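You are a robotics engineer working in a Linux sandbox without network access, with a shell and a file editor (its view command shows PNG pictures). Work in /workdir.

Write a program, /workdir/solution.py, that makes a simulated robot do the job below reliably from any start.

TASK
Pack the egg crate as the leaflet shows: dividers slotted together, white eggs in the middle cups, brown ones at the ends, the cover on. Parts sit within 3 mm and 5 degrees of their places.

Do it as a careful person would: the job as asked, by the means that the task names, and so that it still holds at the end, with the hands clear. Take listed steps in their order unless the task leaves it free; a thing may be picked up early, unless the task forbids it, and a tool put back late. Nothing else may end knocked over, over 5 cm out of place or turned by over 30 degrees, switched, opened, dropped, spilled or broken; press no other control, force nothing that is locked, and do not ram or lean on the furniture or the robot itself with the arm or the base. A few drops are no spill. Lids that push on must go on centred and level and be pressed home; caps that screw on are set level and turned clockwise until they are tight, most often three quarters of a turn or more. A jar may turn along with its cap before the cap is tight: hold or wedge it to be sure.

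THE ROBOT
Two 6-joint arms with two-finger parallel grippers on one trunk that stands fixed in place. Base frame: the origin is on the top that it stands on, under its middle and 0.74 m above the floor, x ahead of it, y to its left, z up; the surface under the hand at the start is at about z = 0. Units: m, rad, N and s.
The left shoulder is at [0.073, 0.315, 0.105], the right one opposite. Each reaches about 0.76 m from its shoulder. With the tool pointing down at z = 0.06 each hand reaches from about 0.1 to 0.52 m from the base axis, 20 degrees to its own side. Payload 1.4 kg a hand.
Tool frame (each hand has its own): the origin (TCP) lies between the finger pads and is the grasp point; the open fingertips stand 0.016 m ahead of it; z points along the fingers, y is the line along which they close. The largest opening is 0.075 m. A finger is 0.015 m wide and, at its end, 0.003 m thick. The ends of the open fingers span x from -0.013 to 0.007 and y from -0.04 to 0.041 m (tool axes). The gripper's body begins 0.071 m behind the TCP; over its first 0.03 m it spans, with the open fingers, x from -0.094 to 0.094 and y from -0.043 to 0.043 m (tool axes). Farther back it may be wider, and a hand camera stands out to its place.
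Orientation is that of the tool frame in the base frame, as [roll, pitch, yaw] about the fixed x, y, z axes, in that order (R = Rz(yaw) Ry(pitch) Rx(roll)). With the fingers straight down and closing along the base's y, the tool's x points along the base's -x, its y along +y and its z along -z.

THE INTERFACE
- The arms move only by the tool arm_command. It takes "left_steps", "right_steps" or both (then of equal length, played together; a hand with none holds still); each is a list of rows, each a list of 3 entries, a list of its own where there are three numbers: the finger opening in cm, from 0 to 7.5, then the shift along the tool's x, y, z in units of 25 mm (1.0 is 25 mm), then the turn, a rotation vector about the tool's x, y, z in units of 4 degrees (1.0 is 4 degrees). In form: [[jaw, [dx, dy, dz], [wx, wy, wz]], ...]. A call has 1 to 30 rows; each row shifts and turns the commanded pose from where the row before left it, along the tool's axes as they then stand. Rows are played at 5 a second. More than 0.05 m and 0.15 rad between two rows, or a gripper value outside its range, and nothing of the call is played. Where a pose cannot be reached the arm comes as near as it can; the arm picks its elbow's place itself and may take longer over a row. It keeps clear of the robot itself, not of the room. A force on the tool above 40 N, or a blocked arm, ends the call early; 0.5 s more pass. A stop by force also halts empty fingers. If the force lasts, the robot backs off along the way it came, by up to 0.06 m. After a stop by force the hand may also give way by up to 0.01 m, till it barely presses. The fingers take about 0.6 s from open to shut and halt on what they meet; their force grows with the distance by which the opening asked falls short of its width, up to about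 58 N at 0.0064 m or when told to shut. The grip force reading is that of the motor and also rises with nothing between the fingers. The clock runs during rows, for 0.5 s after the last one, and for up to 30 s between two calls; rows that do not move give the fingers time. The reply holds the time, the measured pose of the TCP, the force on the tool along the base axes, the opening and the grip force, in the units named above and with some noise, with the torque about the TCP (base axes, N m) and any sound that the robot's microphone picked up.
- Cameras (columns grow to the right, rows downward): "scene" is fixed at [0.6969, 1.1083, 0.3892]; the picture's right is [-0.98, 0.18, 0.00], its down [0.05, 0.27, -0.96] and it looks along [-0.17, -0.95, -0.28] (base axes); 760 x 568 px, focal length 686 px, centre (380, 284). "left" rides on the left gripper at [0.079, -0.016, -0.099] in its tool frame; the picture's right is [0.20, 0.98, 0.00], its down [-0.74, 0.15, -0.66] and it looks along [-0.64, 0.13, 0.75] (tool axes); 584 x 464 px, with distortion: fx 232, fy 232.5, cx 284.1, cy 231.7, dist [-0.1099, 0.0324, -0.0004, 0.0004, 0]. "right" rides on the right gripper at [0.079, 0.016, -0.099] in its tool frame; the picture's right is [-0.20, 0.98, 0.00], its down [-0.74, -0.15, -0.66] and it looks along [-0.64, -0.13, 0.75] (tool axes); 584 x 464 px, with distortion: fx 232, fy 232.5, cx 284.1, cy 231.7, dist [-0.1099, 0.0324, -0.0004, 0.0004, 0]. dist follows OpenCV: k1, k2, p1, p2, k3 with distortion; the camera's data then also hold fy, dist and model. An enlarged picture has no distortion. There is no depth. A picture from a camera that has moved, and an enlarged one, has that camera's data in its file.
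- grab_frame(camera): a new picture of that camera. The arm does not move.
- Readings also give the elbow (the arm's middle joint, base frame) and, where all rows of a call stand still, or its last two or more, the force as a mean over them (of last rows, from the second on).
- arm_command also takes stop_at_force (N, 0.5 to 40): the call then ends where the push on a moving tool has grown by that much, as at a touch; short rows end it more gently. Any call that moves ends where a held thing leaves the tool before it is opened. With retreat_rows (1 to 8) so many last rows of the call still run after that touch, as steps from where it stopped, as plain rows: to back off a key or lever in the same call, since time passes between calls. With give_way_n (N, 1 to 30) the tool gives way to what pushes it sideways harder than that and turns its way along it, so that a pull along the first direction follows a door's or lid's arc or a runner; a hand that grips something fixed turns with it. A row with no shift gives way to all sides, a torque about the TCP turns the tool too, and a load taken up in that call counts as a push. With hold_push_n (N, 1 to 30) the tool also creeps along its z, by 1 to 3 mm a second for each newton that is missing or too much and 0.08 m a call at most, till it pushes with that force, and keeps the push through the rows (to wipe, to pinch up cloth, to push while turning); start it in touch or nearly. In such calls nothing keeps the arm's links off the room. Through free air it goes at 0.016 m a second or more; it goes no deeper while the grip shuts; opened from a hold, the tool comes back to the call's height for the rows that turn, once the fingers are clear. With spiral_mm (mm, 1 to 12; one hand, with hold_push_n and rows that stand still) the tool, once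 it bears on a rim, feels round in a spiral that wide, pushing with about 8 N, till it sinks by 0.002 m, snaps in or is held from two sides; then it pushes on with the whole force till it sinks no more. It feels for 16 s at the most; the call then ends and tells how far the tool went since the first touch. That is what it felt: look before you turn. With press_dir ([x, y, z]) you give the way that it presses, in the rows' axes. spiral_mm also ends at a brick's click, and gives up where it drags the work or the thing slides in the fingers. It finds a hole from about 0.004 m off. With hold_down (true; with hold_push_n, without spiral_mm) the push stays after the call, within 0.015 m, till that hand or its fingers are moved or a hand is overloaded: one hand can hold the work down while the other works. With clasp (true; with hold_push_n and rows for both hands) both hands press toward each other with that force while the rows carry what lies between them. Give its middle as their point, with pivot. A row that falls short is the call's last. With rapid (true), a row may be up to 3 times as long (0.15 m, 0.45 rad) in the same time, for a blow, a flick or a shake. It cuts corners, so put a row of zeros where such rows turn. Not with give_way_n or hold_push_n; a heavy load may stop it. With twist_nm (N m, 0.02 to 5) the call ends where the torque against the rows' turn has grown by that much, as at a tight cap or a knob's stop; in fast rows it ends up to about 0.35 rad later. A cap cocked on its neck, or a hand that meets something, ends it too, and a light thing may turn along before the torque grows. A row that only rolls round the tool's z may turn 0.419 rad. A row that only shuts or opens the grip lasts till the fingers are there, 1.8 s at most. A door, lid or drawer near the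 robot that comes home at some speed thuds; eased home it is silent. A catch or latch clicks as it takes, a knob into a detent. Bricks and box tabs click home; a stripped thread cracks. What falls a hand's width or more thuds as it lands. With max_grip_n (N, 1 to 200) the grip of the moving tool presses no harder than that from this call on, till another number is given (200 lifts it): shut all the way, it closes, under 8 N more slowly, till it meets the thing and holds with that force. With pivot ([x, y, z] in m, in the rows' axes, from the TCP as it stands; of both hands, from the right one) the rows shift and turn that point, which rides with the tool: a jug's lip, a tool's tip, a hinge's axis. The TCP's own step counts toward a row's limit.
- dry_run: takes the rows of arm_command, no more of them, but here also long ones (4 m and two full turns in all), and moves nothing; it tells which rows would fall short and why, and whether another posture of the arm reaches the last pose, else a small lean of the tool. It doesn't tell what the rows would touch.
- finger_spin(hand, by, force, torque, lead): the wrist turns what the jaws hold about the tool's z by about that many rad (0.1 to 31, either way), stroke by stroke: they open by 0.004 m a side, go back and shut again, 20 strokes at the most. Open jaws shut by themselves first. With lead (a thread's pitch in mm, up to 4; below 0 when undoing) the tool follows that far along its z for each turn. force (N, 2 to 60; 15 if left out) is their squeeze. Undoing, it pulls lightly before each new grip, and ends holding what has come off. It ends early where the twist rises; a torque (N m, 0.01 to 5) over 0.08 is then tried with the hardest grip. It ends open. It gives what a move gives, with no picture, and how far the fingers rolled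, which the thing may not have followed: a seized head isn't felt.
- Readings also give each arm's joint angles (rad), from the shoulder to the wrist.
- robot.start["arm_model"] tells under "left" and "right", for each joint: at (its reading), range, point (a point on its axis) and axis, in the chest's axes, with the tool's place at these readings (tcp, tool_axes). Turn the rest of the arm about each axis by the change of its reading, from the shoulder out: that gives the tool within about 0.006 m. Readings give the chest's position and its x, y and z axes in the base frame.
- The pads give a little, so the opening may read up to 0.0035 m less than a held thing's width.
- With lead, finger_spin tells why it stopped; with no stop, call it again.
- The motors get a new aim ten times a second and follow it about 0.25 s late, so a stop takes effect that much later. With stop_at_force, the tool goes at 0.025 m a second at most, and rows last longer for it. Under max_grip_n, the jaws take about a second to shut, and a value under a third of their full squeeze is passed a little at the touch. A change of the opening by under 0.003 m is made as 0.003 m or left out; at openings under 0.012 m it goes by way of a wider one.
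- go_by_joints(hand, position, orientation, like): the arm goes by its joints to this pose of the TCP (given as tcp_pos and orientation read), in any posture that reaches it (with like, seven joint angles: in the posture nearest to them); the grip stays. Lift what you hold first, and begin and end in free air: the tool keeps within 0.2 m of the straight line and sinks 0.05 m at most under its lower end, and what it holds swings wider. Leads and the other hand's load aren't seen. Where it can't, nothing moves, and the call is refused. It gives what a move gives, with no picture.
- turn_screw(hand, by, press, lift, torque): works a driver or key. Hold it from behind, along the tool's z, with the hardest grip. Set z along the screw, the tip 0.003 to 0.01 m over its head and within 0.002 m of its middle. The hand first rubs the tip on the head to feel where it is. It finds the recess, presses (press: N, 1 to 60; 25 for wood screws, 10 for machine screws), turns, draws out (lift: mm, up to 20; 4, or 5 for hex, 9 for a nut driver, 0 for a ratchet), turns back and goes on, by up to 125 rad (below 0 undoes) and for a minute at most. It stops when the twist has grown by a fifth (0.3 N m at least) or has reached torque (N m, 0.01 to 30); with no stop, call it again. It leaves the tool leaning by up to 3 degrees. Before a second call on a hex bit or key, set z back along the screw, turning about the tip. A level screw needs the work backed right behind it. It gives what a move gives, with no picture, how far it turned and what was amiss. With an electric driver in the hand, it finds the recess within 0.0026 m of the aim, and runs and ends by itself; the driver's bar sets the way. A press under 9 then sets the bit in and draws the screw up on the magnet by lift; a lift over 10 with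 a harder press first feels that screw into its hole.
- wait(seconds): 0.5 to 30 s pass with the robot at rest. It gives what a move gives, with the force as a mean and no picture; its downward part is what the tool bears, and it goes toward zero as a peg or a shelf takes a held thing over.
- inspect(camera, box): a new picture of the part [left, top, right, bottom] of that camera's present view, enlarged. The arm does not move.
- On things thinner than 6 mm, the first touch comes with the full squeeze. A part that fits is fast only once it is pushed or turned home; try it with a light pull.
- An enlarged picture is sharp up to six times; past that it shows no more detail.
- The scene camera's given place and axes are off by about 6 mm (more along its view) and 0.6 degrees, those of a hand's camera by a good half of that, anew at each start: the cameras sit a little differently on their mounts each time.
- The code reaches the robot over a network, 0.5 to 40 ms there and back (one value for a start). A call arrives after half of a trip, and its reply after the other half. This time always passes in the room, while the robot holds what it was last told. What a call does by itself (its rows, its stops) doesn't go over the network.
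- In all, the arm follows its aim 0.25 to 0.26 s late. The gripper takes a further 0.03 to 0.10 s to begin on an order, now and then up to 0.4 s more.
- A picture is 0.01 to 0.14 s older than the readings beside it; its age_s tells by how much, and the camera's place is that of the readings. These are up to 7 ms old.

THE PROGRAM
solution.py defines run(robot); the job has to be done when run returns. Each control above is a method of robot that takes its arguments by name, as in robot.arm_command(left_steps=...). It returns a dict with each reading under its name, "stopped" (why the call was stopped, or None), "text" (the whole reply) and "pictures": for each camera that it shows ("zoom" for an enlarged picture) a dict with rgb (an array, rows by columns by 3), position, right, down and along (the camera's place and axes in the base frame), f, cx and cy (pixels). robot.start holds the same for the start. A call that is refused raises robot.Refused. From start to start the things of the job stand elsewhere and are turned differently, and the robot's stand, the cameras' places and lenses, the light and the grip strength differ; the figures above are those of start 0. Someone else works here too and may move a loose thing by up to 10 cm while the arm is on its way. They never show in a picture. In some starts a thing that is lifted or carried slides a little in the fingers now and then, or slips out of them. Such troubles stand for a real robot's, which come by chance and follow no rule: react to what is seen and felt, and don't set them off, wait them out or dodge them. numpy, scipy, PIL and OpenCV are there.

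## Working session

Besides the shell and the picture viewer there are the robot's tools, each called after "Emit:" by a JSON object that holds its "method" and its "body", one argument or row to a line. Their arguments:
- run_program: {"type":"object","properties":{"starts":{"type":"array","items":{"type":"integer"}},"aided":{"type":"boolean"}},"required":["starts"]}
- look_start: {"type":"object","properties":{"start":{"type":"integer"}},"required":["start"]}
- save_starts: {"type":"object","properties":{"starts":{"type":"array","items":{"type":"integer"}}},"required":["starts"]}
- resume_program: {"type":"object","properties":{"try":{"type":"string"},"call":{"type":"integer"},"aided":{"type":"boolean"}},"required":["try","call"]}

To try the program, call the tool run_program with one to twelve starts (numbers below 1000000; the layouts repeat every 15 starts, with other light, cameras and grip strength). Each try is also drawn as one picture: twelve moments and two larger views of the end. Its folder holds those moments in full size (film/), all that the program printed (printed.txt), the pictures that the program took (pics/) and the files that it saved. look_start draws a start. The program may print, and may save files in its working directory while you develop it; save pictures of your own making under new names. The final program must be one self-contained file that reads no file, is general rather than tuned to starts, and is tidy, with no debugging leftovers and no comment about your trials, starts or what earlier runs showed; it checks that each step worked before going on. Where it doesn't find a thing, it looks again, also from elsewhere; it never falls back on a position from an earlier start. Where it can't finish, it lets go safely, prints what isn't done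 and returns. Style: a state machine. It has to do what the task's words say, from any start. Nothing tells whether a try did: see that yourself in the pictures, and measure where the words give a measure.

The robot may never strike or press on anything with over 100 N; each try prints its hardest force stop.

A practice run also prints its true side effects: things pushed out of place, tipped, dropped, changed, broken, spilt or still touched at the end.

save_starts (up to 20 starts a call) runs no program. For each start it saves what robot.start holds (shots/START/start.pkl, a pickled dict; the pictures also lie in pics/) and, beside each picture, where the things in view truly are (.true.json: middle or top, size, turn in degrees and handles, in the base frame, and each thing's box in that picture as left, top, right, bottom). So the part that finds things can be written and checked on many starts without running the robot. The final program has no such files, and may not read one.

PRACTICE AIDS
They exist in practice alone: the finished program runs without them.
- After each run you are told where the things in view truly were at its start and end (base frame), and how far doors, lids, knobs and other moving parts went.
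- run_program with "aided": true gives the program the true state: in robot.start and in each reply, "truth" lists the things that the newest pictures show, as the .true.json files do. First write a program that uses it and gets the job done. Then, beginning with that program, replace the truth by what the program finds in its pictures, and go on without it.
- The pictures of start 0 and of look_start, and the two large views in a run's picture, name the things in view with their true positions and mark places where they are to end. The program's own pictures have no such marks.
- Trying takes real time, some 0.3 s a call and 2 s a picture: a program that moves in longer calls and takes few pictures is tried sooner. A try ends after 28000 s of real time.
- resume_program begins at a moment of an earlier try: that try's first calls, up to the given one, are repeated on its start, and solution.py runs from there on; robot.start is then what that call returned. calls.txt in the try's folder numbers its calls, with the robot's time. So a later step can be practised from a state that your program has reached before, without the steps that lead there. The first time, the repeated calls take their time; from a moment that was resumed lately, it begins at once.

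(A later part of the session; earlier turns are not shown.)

```bash
cd /workdir; cat src/03_view.py src/04_parts.py
```

```text
# ---------------------------------------------------------------- pictures and edge fitting

CHANNEL_WEIGHT = np.array([0.6, 1.5, 1.0])
DRAWS = np.random.default_rng(0).normal(size=(1500, 6))


class View:
    """A picture with its camera."""

    def __init__(self, picture):
        self.rgb = np.asarray(picture["rgb"])
        self.height, self.width = self.rgb.shape[:2]
        axes = np.column_stack([picture["right"], picture["down"], picture["along"]])
        self.T = pose(Rotation.from_matrix(axes).as_matrix(), picture["position"])
        self.focal = np.array([picture["f"], picture.get("fy", picture["f"])])
        self.centre = np.array([picture["cx"], picture["cy"]]) - 0.5
        self.dist = np.array(picture.get("dist", np.zeros(5)), float)
        log = np.log(self.rgb.astype(np.float32) + 16)
        self.colour = np.dstack([log.mean(2), log[..., 0] - log[..., 1], log[..., 1] - log[..., 2]])
        self.blurred = {}
        self.camera = None

    @property
    def eye(self):
        return self.T[:3, 3]

    def smooth(self, sigma):
        if sigma not in self.blurred:
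            self.blurred[sigma] = cv2.GaussianBlur(self.colour, (0, 0), sigma)
        return self.blurred[sigma]

    def _distort(self, xy):
        k1, k2, p1, p2, k3 = self.dist
        x, y = xy[..., 0], xy[..., 1]
        rr = np.minimum(x * x + y * y, 4.0)
        gain = 1 + rr * (k1 + rr * (k2 + rr * k3))
        return np.stack([x * gain + 2 * p1 * x * y + p2 * (rr + 2 * x * x),
                         y * gain + 2 * p2 * x * y + p1 * (rr + 2 * y * y)], -1)

    def project(self, points):
        local = (np.asarray(points) - self.eye) @ self.T[:3, :3]
        xy = local[..., :2] / np.maximum(local[..., 2:], 1e-4)
        return (self._distort(xy) if self.dist.any() else xy) * self.focal + self.centre

    def rays(self, pixels):
        seen = (np.asarray(pixels, float) - self.centre) / self.focal
        xy = seen.copy()
        for _ in range(8 if self.dist.any() else 0):
            xy += seen - self._distort(xy)
        return unit(np.concatenate([xy, np.ones_like(xy[..., :1])], -1)) @ self.T[:3, :3].T

    def on_level(self, pixels, z):
        rays = self.rays(pixels)
        return self.eye + rays * (z - self.eye[2]) / np.minimum(rays[..., 2:], -1e-3)

    def inside(self, pixels, margin=3):
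        u, v = pixels[..., 0], pixels[..., 1]
        return (u >= margin) & (v >= margin) & (u <= self.width - 1 - margin) & (v <= self.height - 1 - margin)

    def scale(self, point):
        """Pixels per metre at this point."""
        return self.focal[0] / max(np.linalg.norm(point - self.eye), 0.02)


def sample(image, pixels):
    pixels = pixels.astype(np.float32)
    return cv2.remap(image, pixels[..., 0], pixels[..., 1], cv2.INTER_LINEAR, borderMode=cv2.BORDER_REPLICATE)


class Edges:
    """The edge points of a body that a view should show, with the colour step expected across each."""

    def __init__(self, view, body, others=(), side=1.3, least=0.12):
        points, tangents = body.shape.edges(apply(inv(body.T), view.eye))
        world = apply(body.T, points)
        pixels = view.project(world)
        along = view.project(world + 1e-4 * tangents @ body.T[:3, :3].T) - pixels
        keep = np.flatnonzero(view.inside(pixels) & (np.linalg.norm(along, axis=1) > 2e-5 * view.scale(body.at)))
        bodies = [body, *others]
        reach = np.linalg.norm(world[keep] - view.eye, axis=1)
        dist, _, surface, _ = cast_all(bodies, view.eye, unit(world[keep] - view.eye))
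        hidden = dist < reach - np.where((surface == BROWN) | (surface == WHITE), 6 * MM, 0.3 * MM)
        keep, reach = keep[~hidden], reach[~hidden]
        across = unit(along[keep]) @ np.array([[0, 1.0], [-1.0, 0]])
        if not len(keep):
            self.index = keep
            return
        side = max(side, 0.4 * MM * view.scale(body.at))
        sides = [cast_all(bodies, view.eye, view.rays(pixels[keep] + sign * side * across)) for sign in (-1, 1)]
        colours, clear = [], np.ones(len(keep), bool)
        for dist, normal, surface, index in sides:
            colour = COLOURS[surface]
            colour[:, 0] += 0.45 * (np.maximum(normal[:, 2], 0) - 1) * (surface < BROWN)
            colour[:, 0] -= 0.25 * (dist > reach + 5 * MM) * (surface != HAND)
            colours.append(colour)
            clear &= (index == 0) | (dist > reach - 1.5 * MM)
        step = (colours[1] - colours[0]) * CHANNEL_WEIGHT
        clear &= (np.linalg.norm(step, axis=1) > least) & ((sides[0][3] == 0) | (sides[1][3] == 0))
        self.view, self.index = view, keep[clear]
        self.points, self.tangents = points[self.index], tangents[self.index]
        self.across, self.step = across[clear], step[clear]
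        beyond = [(dist > reach + 3 * MM) | (index != 0) for dist, _, _, index in sides]
        self.outward = (beyond[1] * 1.0 - beyond[0])[clear]

    def __len__(self):
        return len(self.index)

    def search(self, T, reach, blur):
        """Looks across each edge for its colour step: the pixels found and how well they agree."""
        pixels = self.view.project(apply(T, self.points))
        stride = max(0.5, blur / 2)
        offsets = np.arange(-math.ceil(reach / stride) - 2, math.ceil(reach / stride) + 3) * stride
        line = pixels[:, None] + offsets[None, :, None] * self.across[:, None]
        along = self.across[:, None, ::-1] * (1, -1)
        image = self.view.smooth(blur)
        profile = sum(sample(image, line + k * blur * along) for k in (-1.5, 0, 1.5)) / 3 * CHANNEL_WEIGHT
        slope = (profile[:, 2:] - profile[:, :-2]) * (1.3 * math.hypot(blur, 0.7) / stride)
        size = np.linalg.norm(self.step, axis=1)[:, None]
        response = np.einsum("nsc,nc->ns", slope, self.step) / size
        alike = response / (np.linalg.norm(slope, axis=2) + 1e-6)
        middle, offsets = response[:, 1:-1], offsets[2:-2]
        peak = (middle >= response[:, :-2]) & (middle > response[:, 2:]) & self.view.inside(line[:, 2:-2], 2)
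        merit = peak * np.clip((middle - 0.03) / (0.4 * size), 0, 1) * np.clip((alike[:, 1:-1] - 0.3) / 0.4, 0, 1)
        strength = np.clip(middle / size, 0, 1)
        best = (merit * (1 + strength) * np.exp(-0.5 * (offsets / (0.7 * reach)) ** 2)).argmax(1)
        rows = np.arange(len(best))
        left, top, right = (response[rows, best + k] for k in range(3))
        fine = np.clip(0.5 * (left - right) / np.minimum(left - 2 * top + right, -1e-9), -0.5, 0.5)
        return pixels + (offsets[best] + fine * stride)[:, None] * self.across, merit[rows, best]

    def linearised(self, T, found):
        """Distances to the pixels found, and their derivatives by the body's shift and turn."""
        world = apply(T, self.points)
        pixels = self.view.project(world)
        by_shift = np.column_stack([((self.view.project(world + 1e-5 * axis) - pixels) * self.across).sum(1) / 1e-5
                                    for axis in (X, Y, Z)])
        return ((found - pixels) * self.across).sum(1), np.c_[by_shift, np.cross(world - T[:3, 3], by_shift)]


class Fit:
    """A pose found in a picture. Of the edge points `expected` there, `count` show; `info` and `pull` are
    the curvature and the slope of the edges' misfit at that pose."""

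    def __init__(self, T, count=0, expected=0, info=None, pull=None):
        self.T, self.count, self.expected, self.info, self.pull = T, count, expected, info, pull
        self.support = count / max(expected, 25)


def spread(shift, tilt):
    """Covariance of a pose known to within these shifts and turns."""
    return np.diag(np.r_[np.broadcast_to(shift, 3), np.broadcast_to(tilt, 3)] ** 2)


def turned(doubt, axes):
    """A covariance given along these axes, along the axes that they are given in."""
    frame = np.kron(np.eye(2), axes[:3, :3])
    return frame @ doubt @ frame.T


def fit_pose(view, body, doubt, others=(), reaches=(5, 3, 2, 1.5), anchor=None):
    """Moves the body until its edges lie on those in the view; `doubt` is its covariance about `anchor`.
    Blur and rounded corners make a thing look a little larger or smaller, so that swell is fitted too."""
    swell, swell_doubt = 0.0, 0.3 + 0.2 * MM * view.scale(body.at)
    T, anchor, prior = body.T, body.T if anchor is None else anchor, np.linalg.inv(doubt)
    for reach in reaches:
        edges = Edges(view, Body(body.shape, T), others, side=max(1.3, reach / 4))
        if len(edges) < 8:
            return Fit(T)
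        found, merit = edges.search(T, reach, max(0.6, reach / 5))
        for width in (0.6, 0.4, 0.3, 0.3, 0.3):
            miss, J = edges.linearised(T, found)
            rest = miss - swell * edges.outward
            weight = merit / (1 + (rest / (width * reach)) ** 2) ** 2 / max(0.6, reach / 3) ** 2
            out = weight * edges.outward
            firm = out @ edges.outward + 3 / swell_doubt ** 2
            info = J.T @ (J * weight[:, None]) - np.outer(out @ J, out @ J) / firm
            pull = J.T @ (weight * miss) - (out @ J) * (out @ miss) / firm
            step = np.linalg.solve(info + prior, pull + prior @ gap(T, anchor))
            T, pull, swell = nudged(T, step), pull - info @ step, out @ (miss - J @ step) / firm
    good = (merit > 0.4) & (np.abs(rest) < 0.7 * reach)
    return Fit(T, int(good.sum()), len(good), info, pull)


def edge_scores(view, body, moves, others, blur):
    """How well the body's edges agree with the view after each of these shifts and turns."""
    edges = Edges(view, body, others, side=max(1.3, blur))
    if len(edges) < 8:
        return np.zeros(len(moves))
    pick = slice(None, None, len(edges) // 260 + 1)
    image = view.smooth(blur)
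    slopes = [cv2.Sobel(image, cv2.CV_32F, dx, 1 - dx, scale=blur / 3) for dx in (1, 0)]
    arms = edges.points[pick] @ body.T[:3, :3].T
    across, step = edges.across[pick], edges.step[pick]
    pixels = view.project(arms @ turn(moves[:, 3:]).swapaxes(1, 2) + body.at + moves[:, None, :3])
    weights = (step * CHANNEL_WEIGHT / (step ** 2).sum(1, keepdims=True)).astype(np.float32)
    response = sum((sample(slope, pixels) * weights).sum(2) * across[:, k] for k, slope in enumerate(slopes))
    return (np.clip(response / 0.5, -0.3, 1) * view.inside(pixels)).mean(1)


def pixel_doubt(view, body, doubt):
    """How many pixels the body's corners may lie off where they are expected."""
    moves = DRAWS[:24] @ np.linalg.cholesky(doubt).T
    arms = body.shape.corners[::len(body.shape.corners) // 12 + 1] @ body.T[:3, :3].T
    pixels = view.project(arms @ turn(moves[:, 3:]).swapaxes(1, 2) + body.at + moves[:, None, :3])
    return float(np.median(np.linalg.norm(pixels.std(0), axis=1)))


def search_pose(view, body, doubt, others=()):
    """Finds the body anywhere within its doubt: tries poses from coarse to fine, then fits the edges."""
    root, size = np.linalg.cholesky(doubt), pixel_doubt(view, body, doubt)
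    starts, width, blur = np.zeros((1, 6)), 1.6, float(np.clip(size / 3, 1.5, 8))
    while size * width > 2.5:
        count = len(DRAWS) // len(starts) * len(starts)
        draws = np.repeat(starts, count // len(starts), 0) + DRAWS[:count] * width
        scores = edge_scores(view, body, draws @ root.T, others, round(blur, 1)) - 0.001 * (draws ** 2).sum(1)
        width, blur, starts = width * 0.3, max(blur * 0.55, 1.2), []
        for k in np.argsort(-scores)[:150]:
            if len(starts) < 5 and all(np.linalg.norm(draws[k] - other) > 2 * width for other in starts):
                starts.append(draws[k])
        starts = np.array(starts)
    best = None
    for start in starts[:2]:
        fit = fit_pose(view, Body(body.shape, nudged(body.T, root @ start)), 2 * doubt, others, anchor=body.T)
        best = fit if best is None or fit.count > best.count else best
        if best.support > 0.85:
            break
    return best

# ---------------------------------------------------------------- the parts

def mm(*values):
    return np.array(values, float) * MM


CRATE_FEET, FLOOR_Z, WALL_Z = mm(3, 8, 24)
DIVIDER_HEIGHT = 26 * MM
HALF_LENGTH = {"long": 91.5 * MM, "short": 61.5 * MM}
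CRATE_CUPS = [mm(x, y, 38) for x in (-60, 0, 60) for y in (-30, 30)]
BOARD_CUPS = [mm(x, y, 38) for x in (-78, 0, 78) for y in (-39, 39)]
# Divider frames lie in the middle of the lower edge, x along the divider.
RACK_SLOTS = [("long", flat(0, 45 * MM, 0, 6 * MM)), ("short", flat(0, 0, 0, 6 * MM)),
              ("short", flat(0, -45 * MM, 0, 6 * MM))]
CRATE_SLOTS = [("long", flat(0, 0, 0, FLOOR_Z)), ("short", flat(-30 * MM, 0, math.pi / 2, FLOOR_Z)),
               ("short", flat(30 * MM, 0, math.pi / 2, FLOOR_Z))]


def crate_shape():
    shape = Shape().box(mm(-107, 107), mm(-77, 77), mm(0.7, 7.4), WOOD)
    shape.box(mm(-88, 88), mm(-58, 58), mm(1, 8), FLOOR, 0)
    for s in (-1, 1):
        shape.box(mm(-97, 97), s * mm(62.5, 67), mm(7, 24), WOOD)
        shape.box(s * mm(92.5, 97), mm(-67, 67), mm(7, 24), WOOD)
        for span in (mm(-92.5, -32.7), mm(-27.3, 27.3), mm(32.7, 92.5)):
            shape.box(span, s * mm(58, 62.5), mm(7, 24), WOOD)
        for span in (mm(-62.5, -2.7), mm(2.7, 62.5)):
            shape.box(s * mm(88, 92.5), span, mm(7, 24), WOOD)
    for x, y, _ in CRATE_CUPS:
        shape.ring(x, y, *mm(15.5, 21, 8, 21))
    return shape


def divider_shape(kind):
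    shape, end = Shape(), HALF_LENGTH[kind] / MM - 0.15
    teeth = [(-end, -32.6), (-27.4, 27.4), (32.6, end)] if kind == "long" else [(-end, -2.6), (2.6, end)]
    outlines = [[(-end, 0), (end, 0), (end, 12.5), (-end, 12.5)]]
    outlines += [[(a, 12.5), (b, 12.5), (b, 23.4), (b - 2.6, 26), (a + 2.6, 26), (a, 23.4)] for a, b in teeth]
    for outline in outlines:
        shape.hull([mm(x, y, z if kind == "long" else 26 - z) for x, z in outline for y in (-2, 2)], TEAK, 3 * MM, 8)
    return shape


def rack_shape():
    shape = Shape().box(mm(-40, 40), mm(-65, 65), mm(0.5, 5.6), WOOD)
    for y, s, t in itertools.product((-45, 0, 45), (-1, 1), (-1, 1)):
        shape.box(s * mm(12.2, 23.7), mm(y + 3.4 * t, y + 10.9 * t), mm(5.6, 13.8), WOOD)
    return shape


def board_shape():
    shape = Shape().box(mm(-115, 115), mm(-71.5, 71.5), mm(0.5, 5.8), WOOD)
    for x, y, _ in BOARD_CUPS:
        shape.ring(x, y, *mm(15.5, 21, 6, 19))
    return shape


def cover_shape():
    shape = Shape()
    wall = ((0, 0), (0, 66), (6, 66), (6, 2.6), (3, 0))
    for s in (-1, 1):
        shape.hull([mm(x, s * (74.5 - d), z) for x in (-104.5, 104.5) for d, z in wall], WOOD)
        shape.hull([mm(s * (104.5 - d), y, z) for y in (-74.5, 74.5) for d, z in wall], WOOD)
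        shape.box(mm(-104.4, 104.4), s * mm(52.6, 74.4), mm(66, 70.8), WOOD)
    shape.box(mm(-104.4, 104.4), mm(-12.9, 12.9), mm(66, 70.8), WOOD)
    return shape.box(mm(-39.2, 39.2), mm(-7.4, 7.4), mm(70.8, 92.2), HANDLE)


def leaflet_shape():
    """A tent of card; it is known by the drawings on its face."""
    side = ((-97, 0), (-97, 4), (52, 266), (58, 264), (97, 0))
    shape = Shape().hull([mm(x, y, z) for x in (-210, 210) for y, z in side], PAPER, 0)
    up, out = unit([0, 149, 262]), unit([0, -262, 149])
    for drawing in (((56, 15), (56, 113), (194.5, 113), (194.5, 15)),
                    ((-95, 47), (-93, 78), (-60, 127), (39, 94), (40, 67), (7, 13)),
                    ((-199, 47), (-198, 68), (-177, 100), (-109, 77), (-109, 57), (-131, 25)),
                    ((-199, 182), (-177, 221), (-109, 199), (-131, 159))):
        shape.hull([mm(x, -97, 4) + (s * up + d * out) * MM for x, s in drawing for d in (-1, 0.2)], FLOOR, 6 * MM)
    return shape


SHAPES = {"leaflet": leaflet_shape(), "cover": cover_shape(), "crate": crate_shape(), "board": board_shape(),
          "rack": rack_shape(), "long": divider_shape("long"), "short": divider_shape("short"),
          "brown": EggShape(BROWN), "white": EggShape(WHITE), "egg": EggShape(BROWN)}
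CUP = Shape().ring(0, 0, *mm(15.5, 21, -32, -19))
EGG_COUNT = {"white": 2, "brown": 4}
EGG_RADIUS, EGG_HALF = SHAPES["egg"].axes[1:]
```

```bash
cd /workdir; cat src/05_robot.py src/06_map.py src/07_arm.py
```

```text
# ---------------------------------------------------------------- the robot's build

SIDES = {"left": 1, "right": -1}
SHOULDER = mm(60, 300, 105)
SHOULDER_OFFSET, UPPER_ARM, FOREARM, WRIST_LINK = mm(20, 264, 252.2, 74)
CRANK = 0.2402
WRIST = mm(-44, 0, -166.3)
# Joints: swing, shoulder, elbow, wrist pitch, wrist bend, roll.
JOINT_LOW = np.array([-2.5, -1.536, 0.15, -1.536, -1.536, -2.059])
JOINT_HIGH = np.array([2.5, 2.059, 2.814, 1.536, 1.536, 2.059])
WIDEST = 75 * MM
TIP = 16 * MM
# Cross-sections of a finger: z, then its span in x and in y from the pad's face.
FINGER_LEVELS = mm((16, -7.1, 5.3, 0, 2.7), (-11.1, -29.3, 6, 0.6, 7.3), (-50.7, -63.1, 6.7, 3.3, 23.6))


def shoulder(side):
    return SHOULDER * (1, side, 1)


def inverse_kinematics(T, side):
    """Joint angles for tool poses; NaN where they are out of reach."""
    x, z = T[..., :3, 0], T[..., :3, 2]
    wrist = T[..., :3, 3] + T[..., :3, :3] @ WRIST - shoulder(side)
    heading = np.arctan2(wrist[..., 1], wrist[..., 0])
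    out = np.stack([np.cos(heading), np.sin(heading), 0 * heading], -1)
    bend = np.arcsin(np.clip((z * np.cross(Z, out)).sum(-1), -1, 1))
    pitch = np.arctan2((z * out).sum(-1), z[..., 2]) % (2 * math.pi)
    r = np.hypot(wrist[..., 0], wrist[..., 1]) - SHOULDER_OFFSET - WRIST_LINK * np.sin(pitch)
    h = wrist[..., 2] - WRIST_LINK * np.cos(pitch)
    cosine = (r * r + h * h - UPPER_ARM ** 2 - FOREARM ** 2) / (2 * UPPER_ARM * FOREARM)
    elbow = np.where(np.abs(cosine) <= 1, np.arccos(np.clip(cosine, -1, 1)), np.nan)
    lift = np.arctan2(r, h) - np.arctan2(FOREARM * np.sin(elbow), UPPER_ARM + FOREARM * np.cos(elbow))
    x0 = out * np.cos(pitch)[..., None] - Z * np.sin(pitch)[..., None]
    roll = np.arctan2((np.cross(x0, x) * z).sum(-1), (x0 * x).sum(-1))
    return np.stack([heading, lift, elbow, pitch - lift - elbow - CRANK, bend, roll], -1)


def forward_kinematics(q, side):
    """Tool poses for joint angles, and the corners of the arm from the shoulder to the wrist."""
    heading, lift, elbow, pitch, bend, roll = np.moveaxis(np.asarray(q)[..., None], -2, 0)
    pitch = pitch + lift + elbow + CRANK
    out = X * np.cos(heading) + Y * np.sin(heading)
    joints = [shoulder(side) + SHOULDER_OFFSET * out]
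    links = ((UPPER_ARM, lift), (FOREARM * math.sin(CRANK), lift + elbow + CRANK - math.pi / 2),
             (FOREARM * math.cos(CRANK), lift + elbow + CRANK), (WRIST_LINK, pitch))
    for length, slope in links:
        joints.append(joints[-1] + length * (out * np.sin(slope) + Z * np.cos(slope)))
    z = (out * np.sin(pitch) + Z * np.cos(pitch)) * np.cos(bend) + np.cross(Z, out) * np.sin(bend)
    x0 = out * np.cos(pitch) - Z * np.sin(pitch)
    x = x0 * np.cos(roll) + np.cross(z, x0) * np.sin(roll)
    T = np.zeros(x.shape[:-1] + (4, 4))
    T[..., :3, :3], T[..., 3, 3] = np.stack([x, np.cross(z, x), z], -1), 1
    T[..., :3, 3] = joints[-1] - T[..., :3, :3] @ WRIST
    return T, np.stack(joints, -2)


def slack(q):
    """How far the joints are from their nearest limit; negative out of reach."""
    return np.nan_to_num(np.minimum(q - JOINT_LOW, JOINT_HIGH - q).min(-1), nan=-1.0)


@functools.lru_cache(maxsize=64)
def hand_shape(width, side):
    """The gripper at this opening; only the fingers carry edge points."""
    shape, half = Shape(), width / 2
    for s in (-1, 1):
        for levels in zip(FINGER_LEVELS, FINGER_LEVELS[1:]):
            shape.hull([(x, s * (half + y), z) for z, x0, x1, y0, y1 in levels for x in (x0, x1) for y in (y0, y1)],
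                       HAND, 2 * MM)
        shape.box(mm(-90, 14), s * np.array([0, half + 28 * MM]), mm(-72, -52), HAND, 0)
    shape.box(mm(-94, 14), mm(-48, 48), mm(-96, -72), HAND, 0)
    shape.box(mm(-78, -10), mm(-36, 36), mm(-136, -96), HAND, 0)
    shape.box(mm(-120, -10), mm(-36, 36), mm(-200, -136), HAND, 0)
    return shape.box(mm(82, 106), mm(-14, 14) - side * 16 * MM, mm(-130, -103), HAND, 0)


@functools.lru_cache(maxsize=64)
def hand_points(width, side):
    """Points over the gripper's surface, closest at the fingertips."""
    points = []
    for z in mm(16, 11, 5, -2, -11, -24, -37, -50.7):
        x0, x1, y0, y1 = (np.interp(-z, -FINGER_LEVELS[:, 0], FINGER_LEVELS[:, k]) for k in range(1, 5))
        points += [(x, s * (width / 2 + y), z) for x in np.linspace(x0, x1, 4) for y in (y0, y1) for s in (-1, 1)]
    ys = np.linspace(-1, 1, 5)
    points += itertools.product(np.linspace(-90, 14, 5) * MM, ys * (width / 2 + 28 * MM), mm(-54, -72))
    points += itertools.product(np.linspace(-94, 14, 3) * MM, ys[::2] * 48 * MM, mm(-74, -98))
    points += itertools.product(mm(-120, -65, -8), mm(-38, 38), mm(-134, -200))
    points += itertools.product(mm(20, 50, 77, 108), mm(-14, 14) - side * 16 * MM, mm(-130, -96))
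    return np.array(points)


def limb(a, b, radius):
    """An eight-sided bar from a to b."""
    ring = [(radius * math.cos(t), radius * math.sin(t)) for t in np.arange(8) * math.pi / 4]
    ends = (-0.6 * radius, np.linalg.norm(b - a) + 0.6 * radius)
    return Body(Shape().hull([(x, y, z) for x, y in ring for z in ends], HAND, 0), pose(swing(Z, b - a), a))


LIMB_RADIUS = 42 * MM
TRUNK = [limb(mm(0, 0, 0), mm(0, 0, 45), 50 * MM), limb(mm(0, 0, 70), mm(-170, 0, 540), 30 * MM)]
TRUNK += [limb(shoulder(side) * (1, 1, 0), shoulder(side), 55 * MM) for side in SIDES.values()]


# ---------------------------------------------------------------- the map

class Estimate:
    """A pose that the map keeps up to date."""

    def __init__(self, T, index):
        self.T, self.index = T, index


class Map:
    """A Kalman filter over the poses of the scene camera and the things, and the errors of the hands.

    A frame is anything with a pose `T` that follows from its list of `estimates`."""

    def __init__(self):
        self.cov, self.estimates = np.zeros((0, 0)), []

    def add(self, T, doubt):
        self.estimates.append(Estimate(T, slice(len(self.cov), len(self.cov) + 6)))
        self.cov = block_diag(self.cov, doubt)
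        return self.estimates[-1]

    def fade(self, estimate, share, doubt):
        """Keeps this share of what is known about an estimate's error and adds new doubt."""
        self.cov[estimate.index] *= share
        self.cov[:, estimate.index] *= share
        self.cov[estimate.index, estimate.index] += doubt

    def jacobian(self, frame, origin):
        """How the frame, as seen from `origin`, moves with each estimate."""
        T, base = frame.T, origin.T
        J = np.zeros((6, len(self.cov)))
        for estimate in {*frame.estimates, *origin.estimates}:
            kept = estimate.T
            for k, step in enumerate(1e-5 * np.eye(6)):
                estimate.T = nudged(kept, step)
                J[:, estimate.index.start + k] = gap(T, base @ inv(origin.T) @ frame.T) / 1e-5
            estimate.T = kept
        return J

    def doubt(self, frame, origin):
        J = self.jacobian(frame, origin)
        return J @ self.cov @ J.T + spread(0.1 * MM, 0.05 * DEG)

    def update(self, frame, origin, miss, noise):
        """Takes in that the frame, as seen from `origin`, lies off its estimate by `miss`."""
        J = self.jacobian(frame, origin)
        gain = np.linalg.solve(J @ self.cov @ J.T + noise, J @ self.cov).T
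        self.cov -= gain @ J @ self.cov
        self.cov = (self.cov + self.cov.T) / 2
        step = gain @ miss
        for estimate in self.estimates:
            estimate.T = nudged(estimate.T, step[estimate.index])


class Table:
    """The frame of the things that stand by themselves."""
    T, estimates, known = np.eye(4), [], True


def resting(shift, yaw):
    """Doubt about a thing that stands flat."""
    return spread([shift, shift, 0.3 * MM], [0.1 * DEG, 0.1 * DEG, yaw])


class Place:
    """A slot, a cup or another seat on a holder, and the kind of thing that it takes."""

    def __init__(self, holder, kind, offset):
        self.holder, self.kind, self.offset = holder, kind, offset

    @property
    def T(self):
        return self.holder.T @ self.offset


class Thing:
    """A part of the scene. Its estimate is its pose on its `holder`: the table, another thing or a hand."""

    def __init__(self, chart, name):
        self.chart, self.name, self.holder, self.place, self.found = chart, name, Table, None, False
        self.estimate = chart.add(np.eye(4), np.eye(6))

    @property
    def shape(self):
        return SHAPES[self.name]

    @property
    def known(self):
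        return self.found and self.holder.known

    @property
    def T(self):
        return self.holder.T @ self.estimate.T

    @property
    def estimates(self):
        return [self.estimate, *self.holder.estimates]

    @property
    def at(self):
        return self.T[:3, 3]

    def body(self):
        return Body(self.shape, self.T)

    def put(self, holder, T, doubt, place=None):
        """Starts afresh from pose T on that holder, with the doubt along the holder's axes."""
        self.holder, self.estimate.T, self.place, self.found = holder, T, place, True
        self.chart.fade(self.estimate, 0, doubt)

    def loosen(self, doubt):
        """Adds doubt given along the base axes."""
        self.chart.fade(self.estimate, 1, turned(doubt, self.holder.T[:3, :3].T))


class SceneCamera:
    """The fixed camera, which sits a little off its given place."""

    def __init__(self, robot, chart):
        self.name, self.whole = "scene", View(robot.start["pictures"]["scene"])
        self.estimates = [chart.add(self.whole.T, turned(spread(mm(6, 6, 9), 0.6 * DEG), self.whole.T))]

    @property
    def T(self):
        return self.estimates[0].T

    def took(self, view):
        view.camera, view.T = self, self.T
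        return view


# ---------------------------------------------------------------- the arms

ROW_SHIFT, ROW_TURN = 25 * MM, 4 * DEG
POSTURE_DOUBT = spread(2.5 * MM, 0.7 * DEG)
PLAY = spread(0.3 * MM, 0.1 * DEG)


class Setback(Exception):
    """A step didn't work; the job looks at how things stand and tries again."""


def key_width(width):
    return round(width / (0.5 * MM)) * 0.5 * MM


def distance_between(A, B):
    d = gap(A, B)
    return math.hypot(np.linalg.norm(d[:3]), 0.25 * np.linalg.norm(d[3:]))


def eased(count):
    """Shares of a way for so many rows, slow at both ends."""
    speed = np.minimum(np.minimum(np.arange(count) + 0.5, count - np.arange(count) - 0.5), 2.0)
    return np.cumsum(speed) / speed.sum()


class HandCamera:
    """The camera on a gripper. Its mount is found from where the fingers show."""

    def __init__(self, arm, chart, picture):
        self.arm, self.name, self.whole = arm, arm.name, View(picture)
        self.given = inv(arm.read) @ self.whole.T
        self.mount = chart.add(self.given, spread(mm(3.5, 2.5, 3.5), 0.35 * DEG))
        self.estimates = [self.mount, *arm.estimates]

    @property
    def T(self):
        return self.arm.T @ self.mount.T

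    def took(self, view):
        self.arm.read = view.T @ inv(self.given)
        self.arm.drift()
        view.camera, view.T = self, self.T
        return view


class Arm:
    """One arm: `aim` is the pose commanded, `read` the pose read and `T` the true pose as far as it is known."""
    known = True

    def __init__(self, robot, chart, name):
        self.robot, self.chart, self.name, self.side = robot, chart, name, SIDES[name]
        self.take(robot.start)
        self.aim = self.home = self.last_seen = self.read
        self.jaw, self.load = WIDEST, None
        self.steady = chart.add(np.eye(4), spread(5 * MM, np.array([2, 2, 3]) * DEG))
        self.varying = chart.add(np.eye(4), POSTURE_DOUBT)
        self.estimates = [self.steady, self.varying]
        self.camera = HandCamera(self, chart, robot.start["pictures"][name])

    def take(self, reply):
        R = Rotation.from_euler("xyz", reply[f"{self.name}_orientation"]).as_matrix()
        self.read = pose(R, reply[f"{self.name}_tcp_pos"])
        self.width, self.squeeze = reply[f"{self.name}_grip_width"], reply[f"{self.name}_grasp_force"]
        self.force = np.array(reply[f"{self.name}_ft_force"])

    def true_for(self, read):
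        T = read @ self.steady.T
        T[..., :3, :3] = self.varying.T[:3, :3] @ T[..., :3, :3]
        T[..., :3, 3] += self.varying.T[:3, 3]
        return T

    def read_for(self, true):
        T = np.array(true)
        T[..., :3, :3] = self.varying.T[:3, :3].T @ T[..., :3, :3]
        T[..., :3, 3] -= self.varying.T[:3, 3]
        return T @ inv(self.steady.T)

    @property
    def T(self):
        return self.true_for(self.read)

    @property
    def at(self):
        return self.T[:3, 3]

    def joints(self, true):
        return inverse_kinematics(self.read_for(true), self.side)

    def drift(self):
        """The part of the hand's error that goes with the posture is forgotten as the arm moves on."""
        way = distance_between(self.last_seen, self.read)
        if way > 0.3 * MM:
            share = math.exp(-0.5 * (way / 0.22) ** 2)
            self.varying.T = between(np.eye(4), self.varying.T, share)
            self.chart.fade(self.varying, share, (1 - share ** 2) * POSTURE_DOUBT + PLAY)
            self.last_seen = self.read

    def body(self):
        return Body(hand_shape(key_width(self.width), self.side), self.T)

    def bodies(self):
        corners = forward_kinematics(np.nan_to_num(inverse_kinematics(self.read, self.side)), self.side)[1]
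        return [self.body(), *(limb(a, b, LIMB_RADIUS) for a, b in zip(corners, corners[1:]))]

    # ---- moving

    def play(self, aims, **options):
        """Plays one row for each pose."""
        for first in range(0, len(aims), 30):
            rows = []
            for aim in aims[first:first + 30]:
                step = inv(self.aim) @ aim
                rows.append([self.jaw * 100, (step[:3, 3] / ROW_SHIFT).tolist(),
                             (turn_vector(step[:3, :3]) / ROW_TURN).tolist()])
                self.aim = aim
            reply = self.robot.arm_command(**{f"{self.name}_steps": rows}, **options)
            self.take(reply)
            if reply["stopped"] or distance_between(self.aim, self.read) > 40 * MM:
                self.aim = self.read
                raise Setback(f"the {self.name} arm stopped: {reply['stopped'] or 'it fell short'}")

    def shift(self, d, pace=20 * MM):
        """Shifts and turns the hand along a straight line, by the base axes."""
        way = max(np.linalg.norm(d[:3]) / pace, np.linalg.norm(d[3:]) / min(4 * pace, 0.12))
        count = math.ceil(way) + (2 if way > 1 else 0)
        start = self.aim
        self.play([nudged(start, d * share) for share in eased(max(count, 1))] + [nudged(start, d)])

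    def rise(self, height, pace=20 * MM):
        self.shift(np.r_[0, 0, height, 0, 0, 0], pace)

    def move(self, goal, pace=20 * MM):
        self.shift(gap(self.read, self.read_for(goal)), pace)

    def settle(self, goal, shift=0.8 * MM, tilt=0.4 * DEG, tries=5):
        """Works against friction and sag until the hand is at the goal; tells whether it got there."""
        for attempt in range(tries + 1):
            miss = gap(self.read, self.read_for(goal))
            if np.linalg.norm(miss[:3]) < shift and np.linalg.norm(miss[3:]) < tilt:
                return True
            if attempt == tries or np.linalg.norm(gap(self.read, self.aim)[:3]) > 15 * MM:
                return False
            self.shift(miss)

    def grip(self, width, force=200):
        self.jaw = width
        self.play([self.aim], max_grip_n=force)

    # ---- keeping clear

    def clearance(self, tools, width, bodies, load=None, cap=35 * MM):
        """For each true tool pose, how far the hand, the arm and these points of a load stay from the bodies."""
        points = hand_points(key_width(width), self.side)
        points = points if load is None else np.vstack([points, load])
        points = points @ tools[:, :3, :3].swapaxes(1, 2) + tools[:, None, :3, 3]
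        corners = forward_kinematics(np.nan_to_num(self.joints(tools)), self.side)[1]
        arm = np.concatenate([corners[:, 1:], *(corners[:, 2:3] * k + corners[:, 3:4] * (1 - k) for k in (0.25, 0.5, 0.75))], 1)
        result = np.minimum(np.minimum(points[..., 2].min(1), arm[..., 2].min(1) - LIMB_RADIUS), cap)
        for body in bodies:
            result = np.minimum(result, body.distance(points, cap).min(1))
            result = np.minimum(result, body.distance(arm, cap + LIMB_RADIUS).min(1) - LIMB_RADIUS)
        return result

    def load_points(self):
        if self.load is not None:
            points = self.load.shape.points
            return apply(self.load.estimate.T, points[::len(points) // 250 + 1])

    def routes(self, start, goal):
        """Lists of postures that lead from one to the other, the short ones first."""
        def raised(q):
            T = forward_kinematics(q, self.side)[0]
            lifted = [inverse_kinematics(shifted(T, Z * h), self.side) for h in mm(25, 50, 90)]
            return lifted + [q + (0, -up, fold, pitch, 0, 0) for up, fold, pitch in
                             ((0.15, 0, 0), (0.3, 0, 0), (0.3, 0.2, 0.2), (0.55, 0.2, 0), (0.8, 0.6, 0), (1.0, 0.5, -0.3))]

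        def usable(postures):
            return [[]] + [[q] for q in postures if slack(q) > 0.02]

        routes = [[start, *a, *b, goal] for a in usable(raised(start)) for b in usable(raised(goal))]
        routes += [[start, *a, goal] for a in usable(raised((start + goal) / 2))[1:]]
        routes += [[start, *a, *b, goal] for a, b in zip(*(usable(q + DRAWS[k::8] * 0.35 - (0, 0.3, 0, 0, 0, 0))
                                                           for k, q in enumerate((start, goal))))]
        return sorted(routes, key=lambda route: np.linalg.norm(np.diff(route, axis=0) * (1, 1.3, 1, 0.5, 0.4, 0.3), axis=1).sum())

    def travel(self, goal, bodies, margin=30 * MM, pace=32 * MM):
        """Goes to a true pose along a way that keeps clear of the bodies."""
        start, end = inverse_kinematics(self.read, self.side), self.joints(goal)
        if min(slack(start) + 0.2, slack(end)) < 0:
            raise Setback(f"a pose is out of the {self.name} arm's reach")
        for route in self.routes(start, end):
            postures = np.vstack([start, *(np.linspace(a, b, math.ceil(np.abs(b - a).max() / 0.025) + 2)[1:]
                                           for a, b in zip(route, route[1:]))])
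            tools = forward_kinematics(postures, self.side)[0]
            turns = np.linalg.norm(turn_vector(tools[1:, :3, :3] @ tools[:-1, :3, :3].swapaxes(1, 2)), axis=1)
            way = np.r_[0, np.cumsum(np.maximum(np.linalg.norm(np.diff(tools[:, :3, 3], axis=0), axis=1), 0.3 * turns))]
            room = self.clearance(self.true_for(tools), max(self.width, self.jaw), bodies, self.load_points())
            need = np.minimum(room[0] + 0.2 * way, room[-1] + 0.2 * (way[-1] - way)) - 2 * MM
            if (room >= np.minimum(need, margin)).all():
                stops = eased(math.ceil(way[-1] / pace) + 2) * way[-1]
                aims = forward_kinematics(np.column_stack([np.interp(stops, way, q) for q in postures.T]), self.side)[0]
                lag = gap(self.read, self.aim)
                return self.play([nudged(aim, lag * max(0, 0.75 - k / 4)) for k, aim in enumerate(aims)] + [aims[-1]])
        raise Setback(f"the {self.name} arm finds no free way")
```

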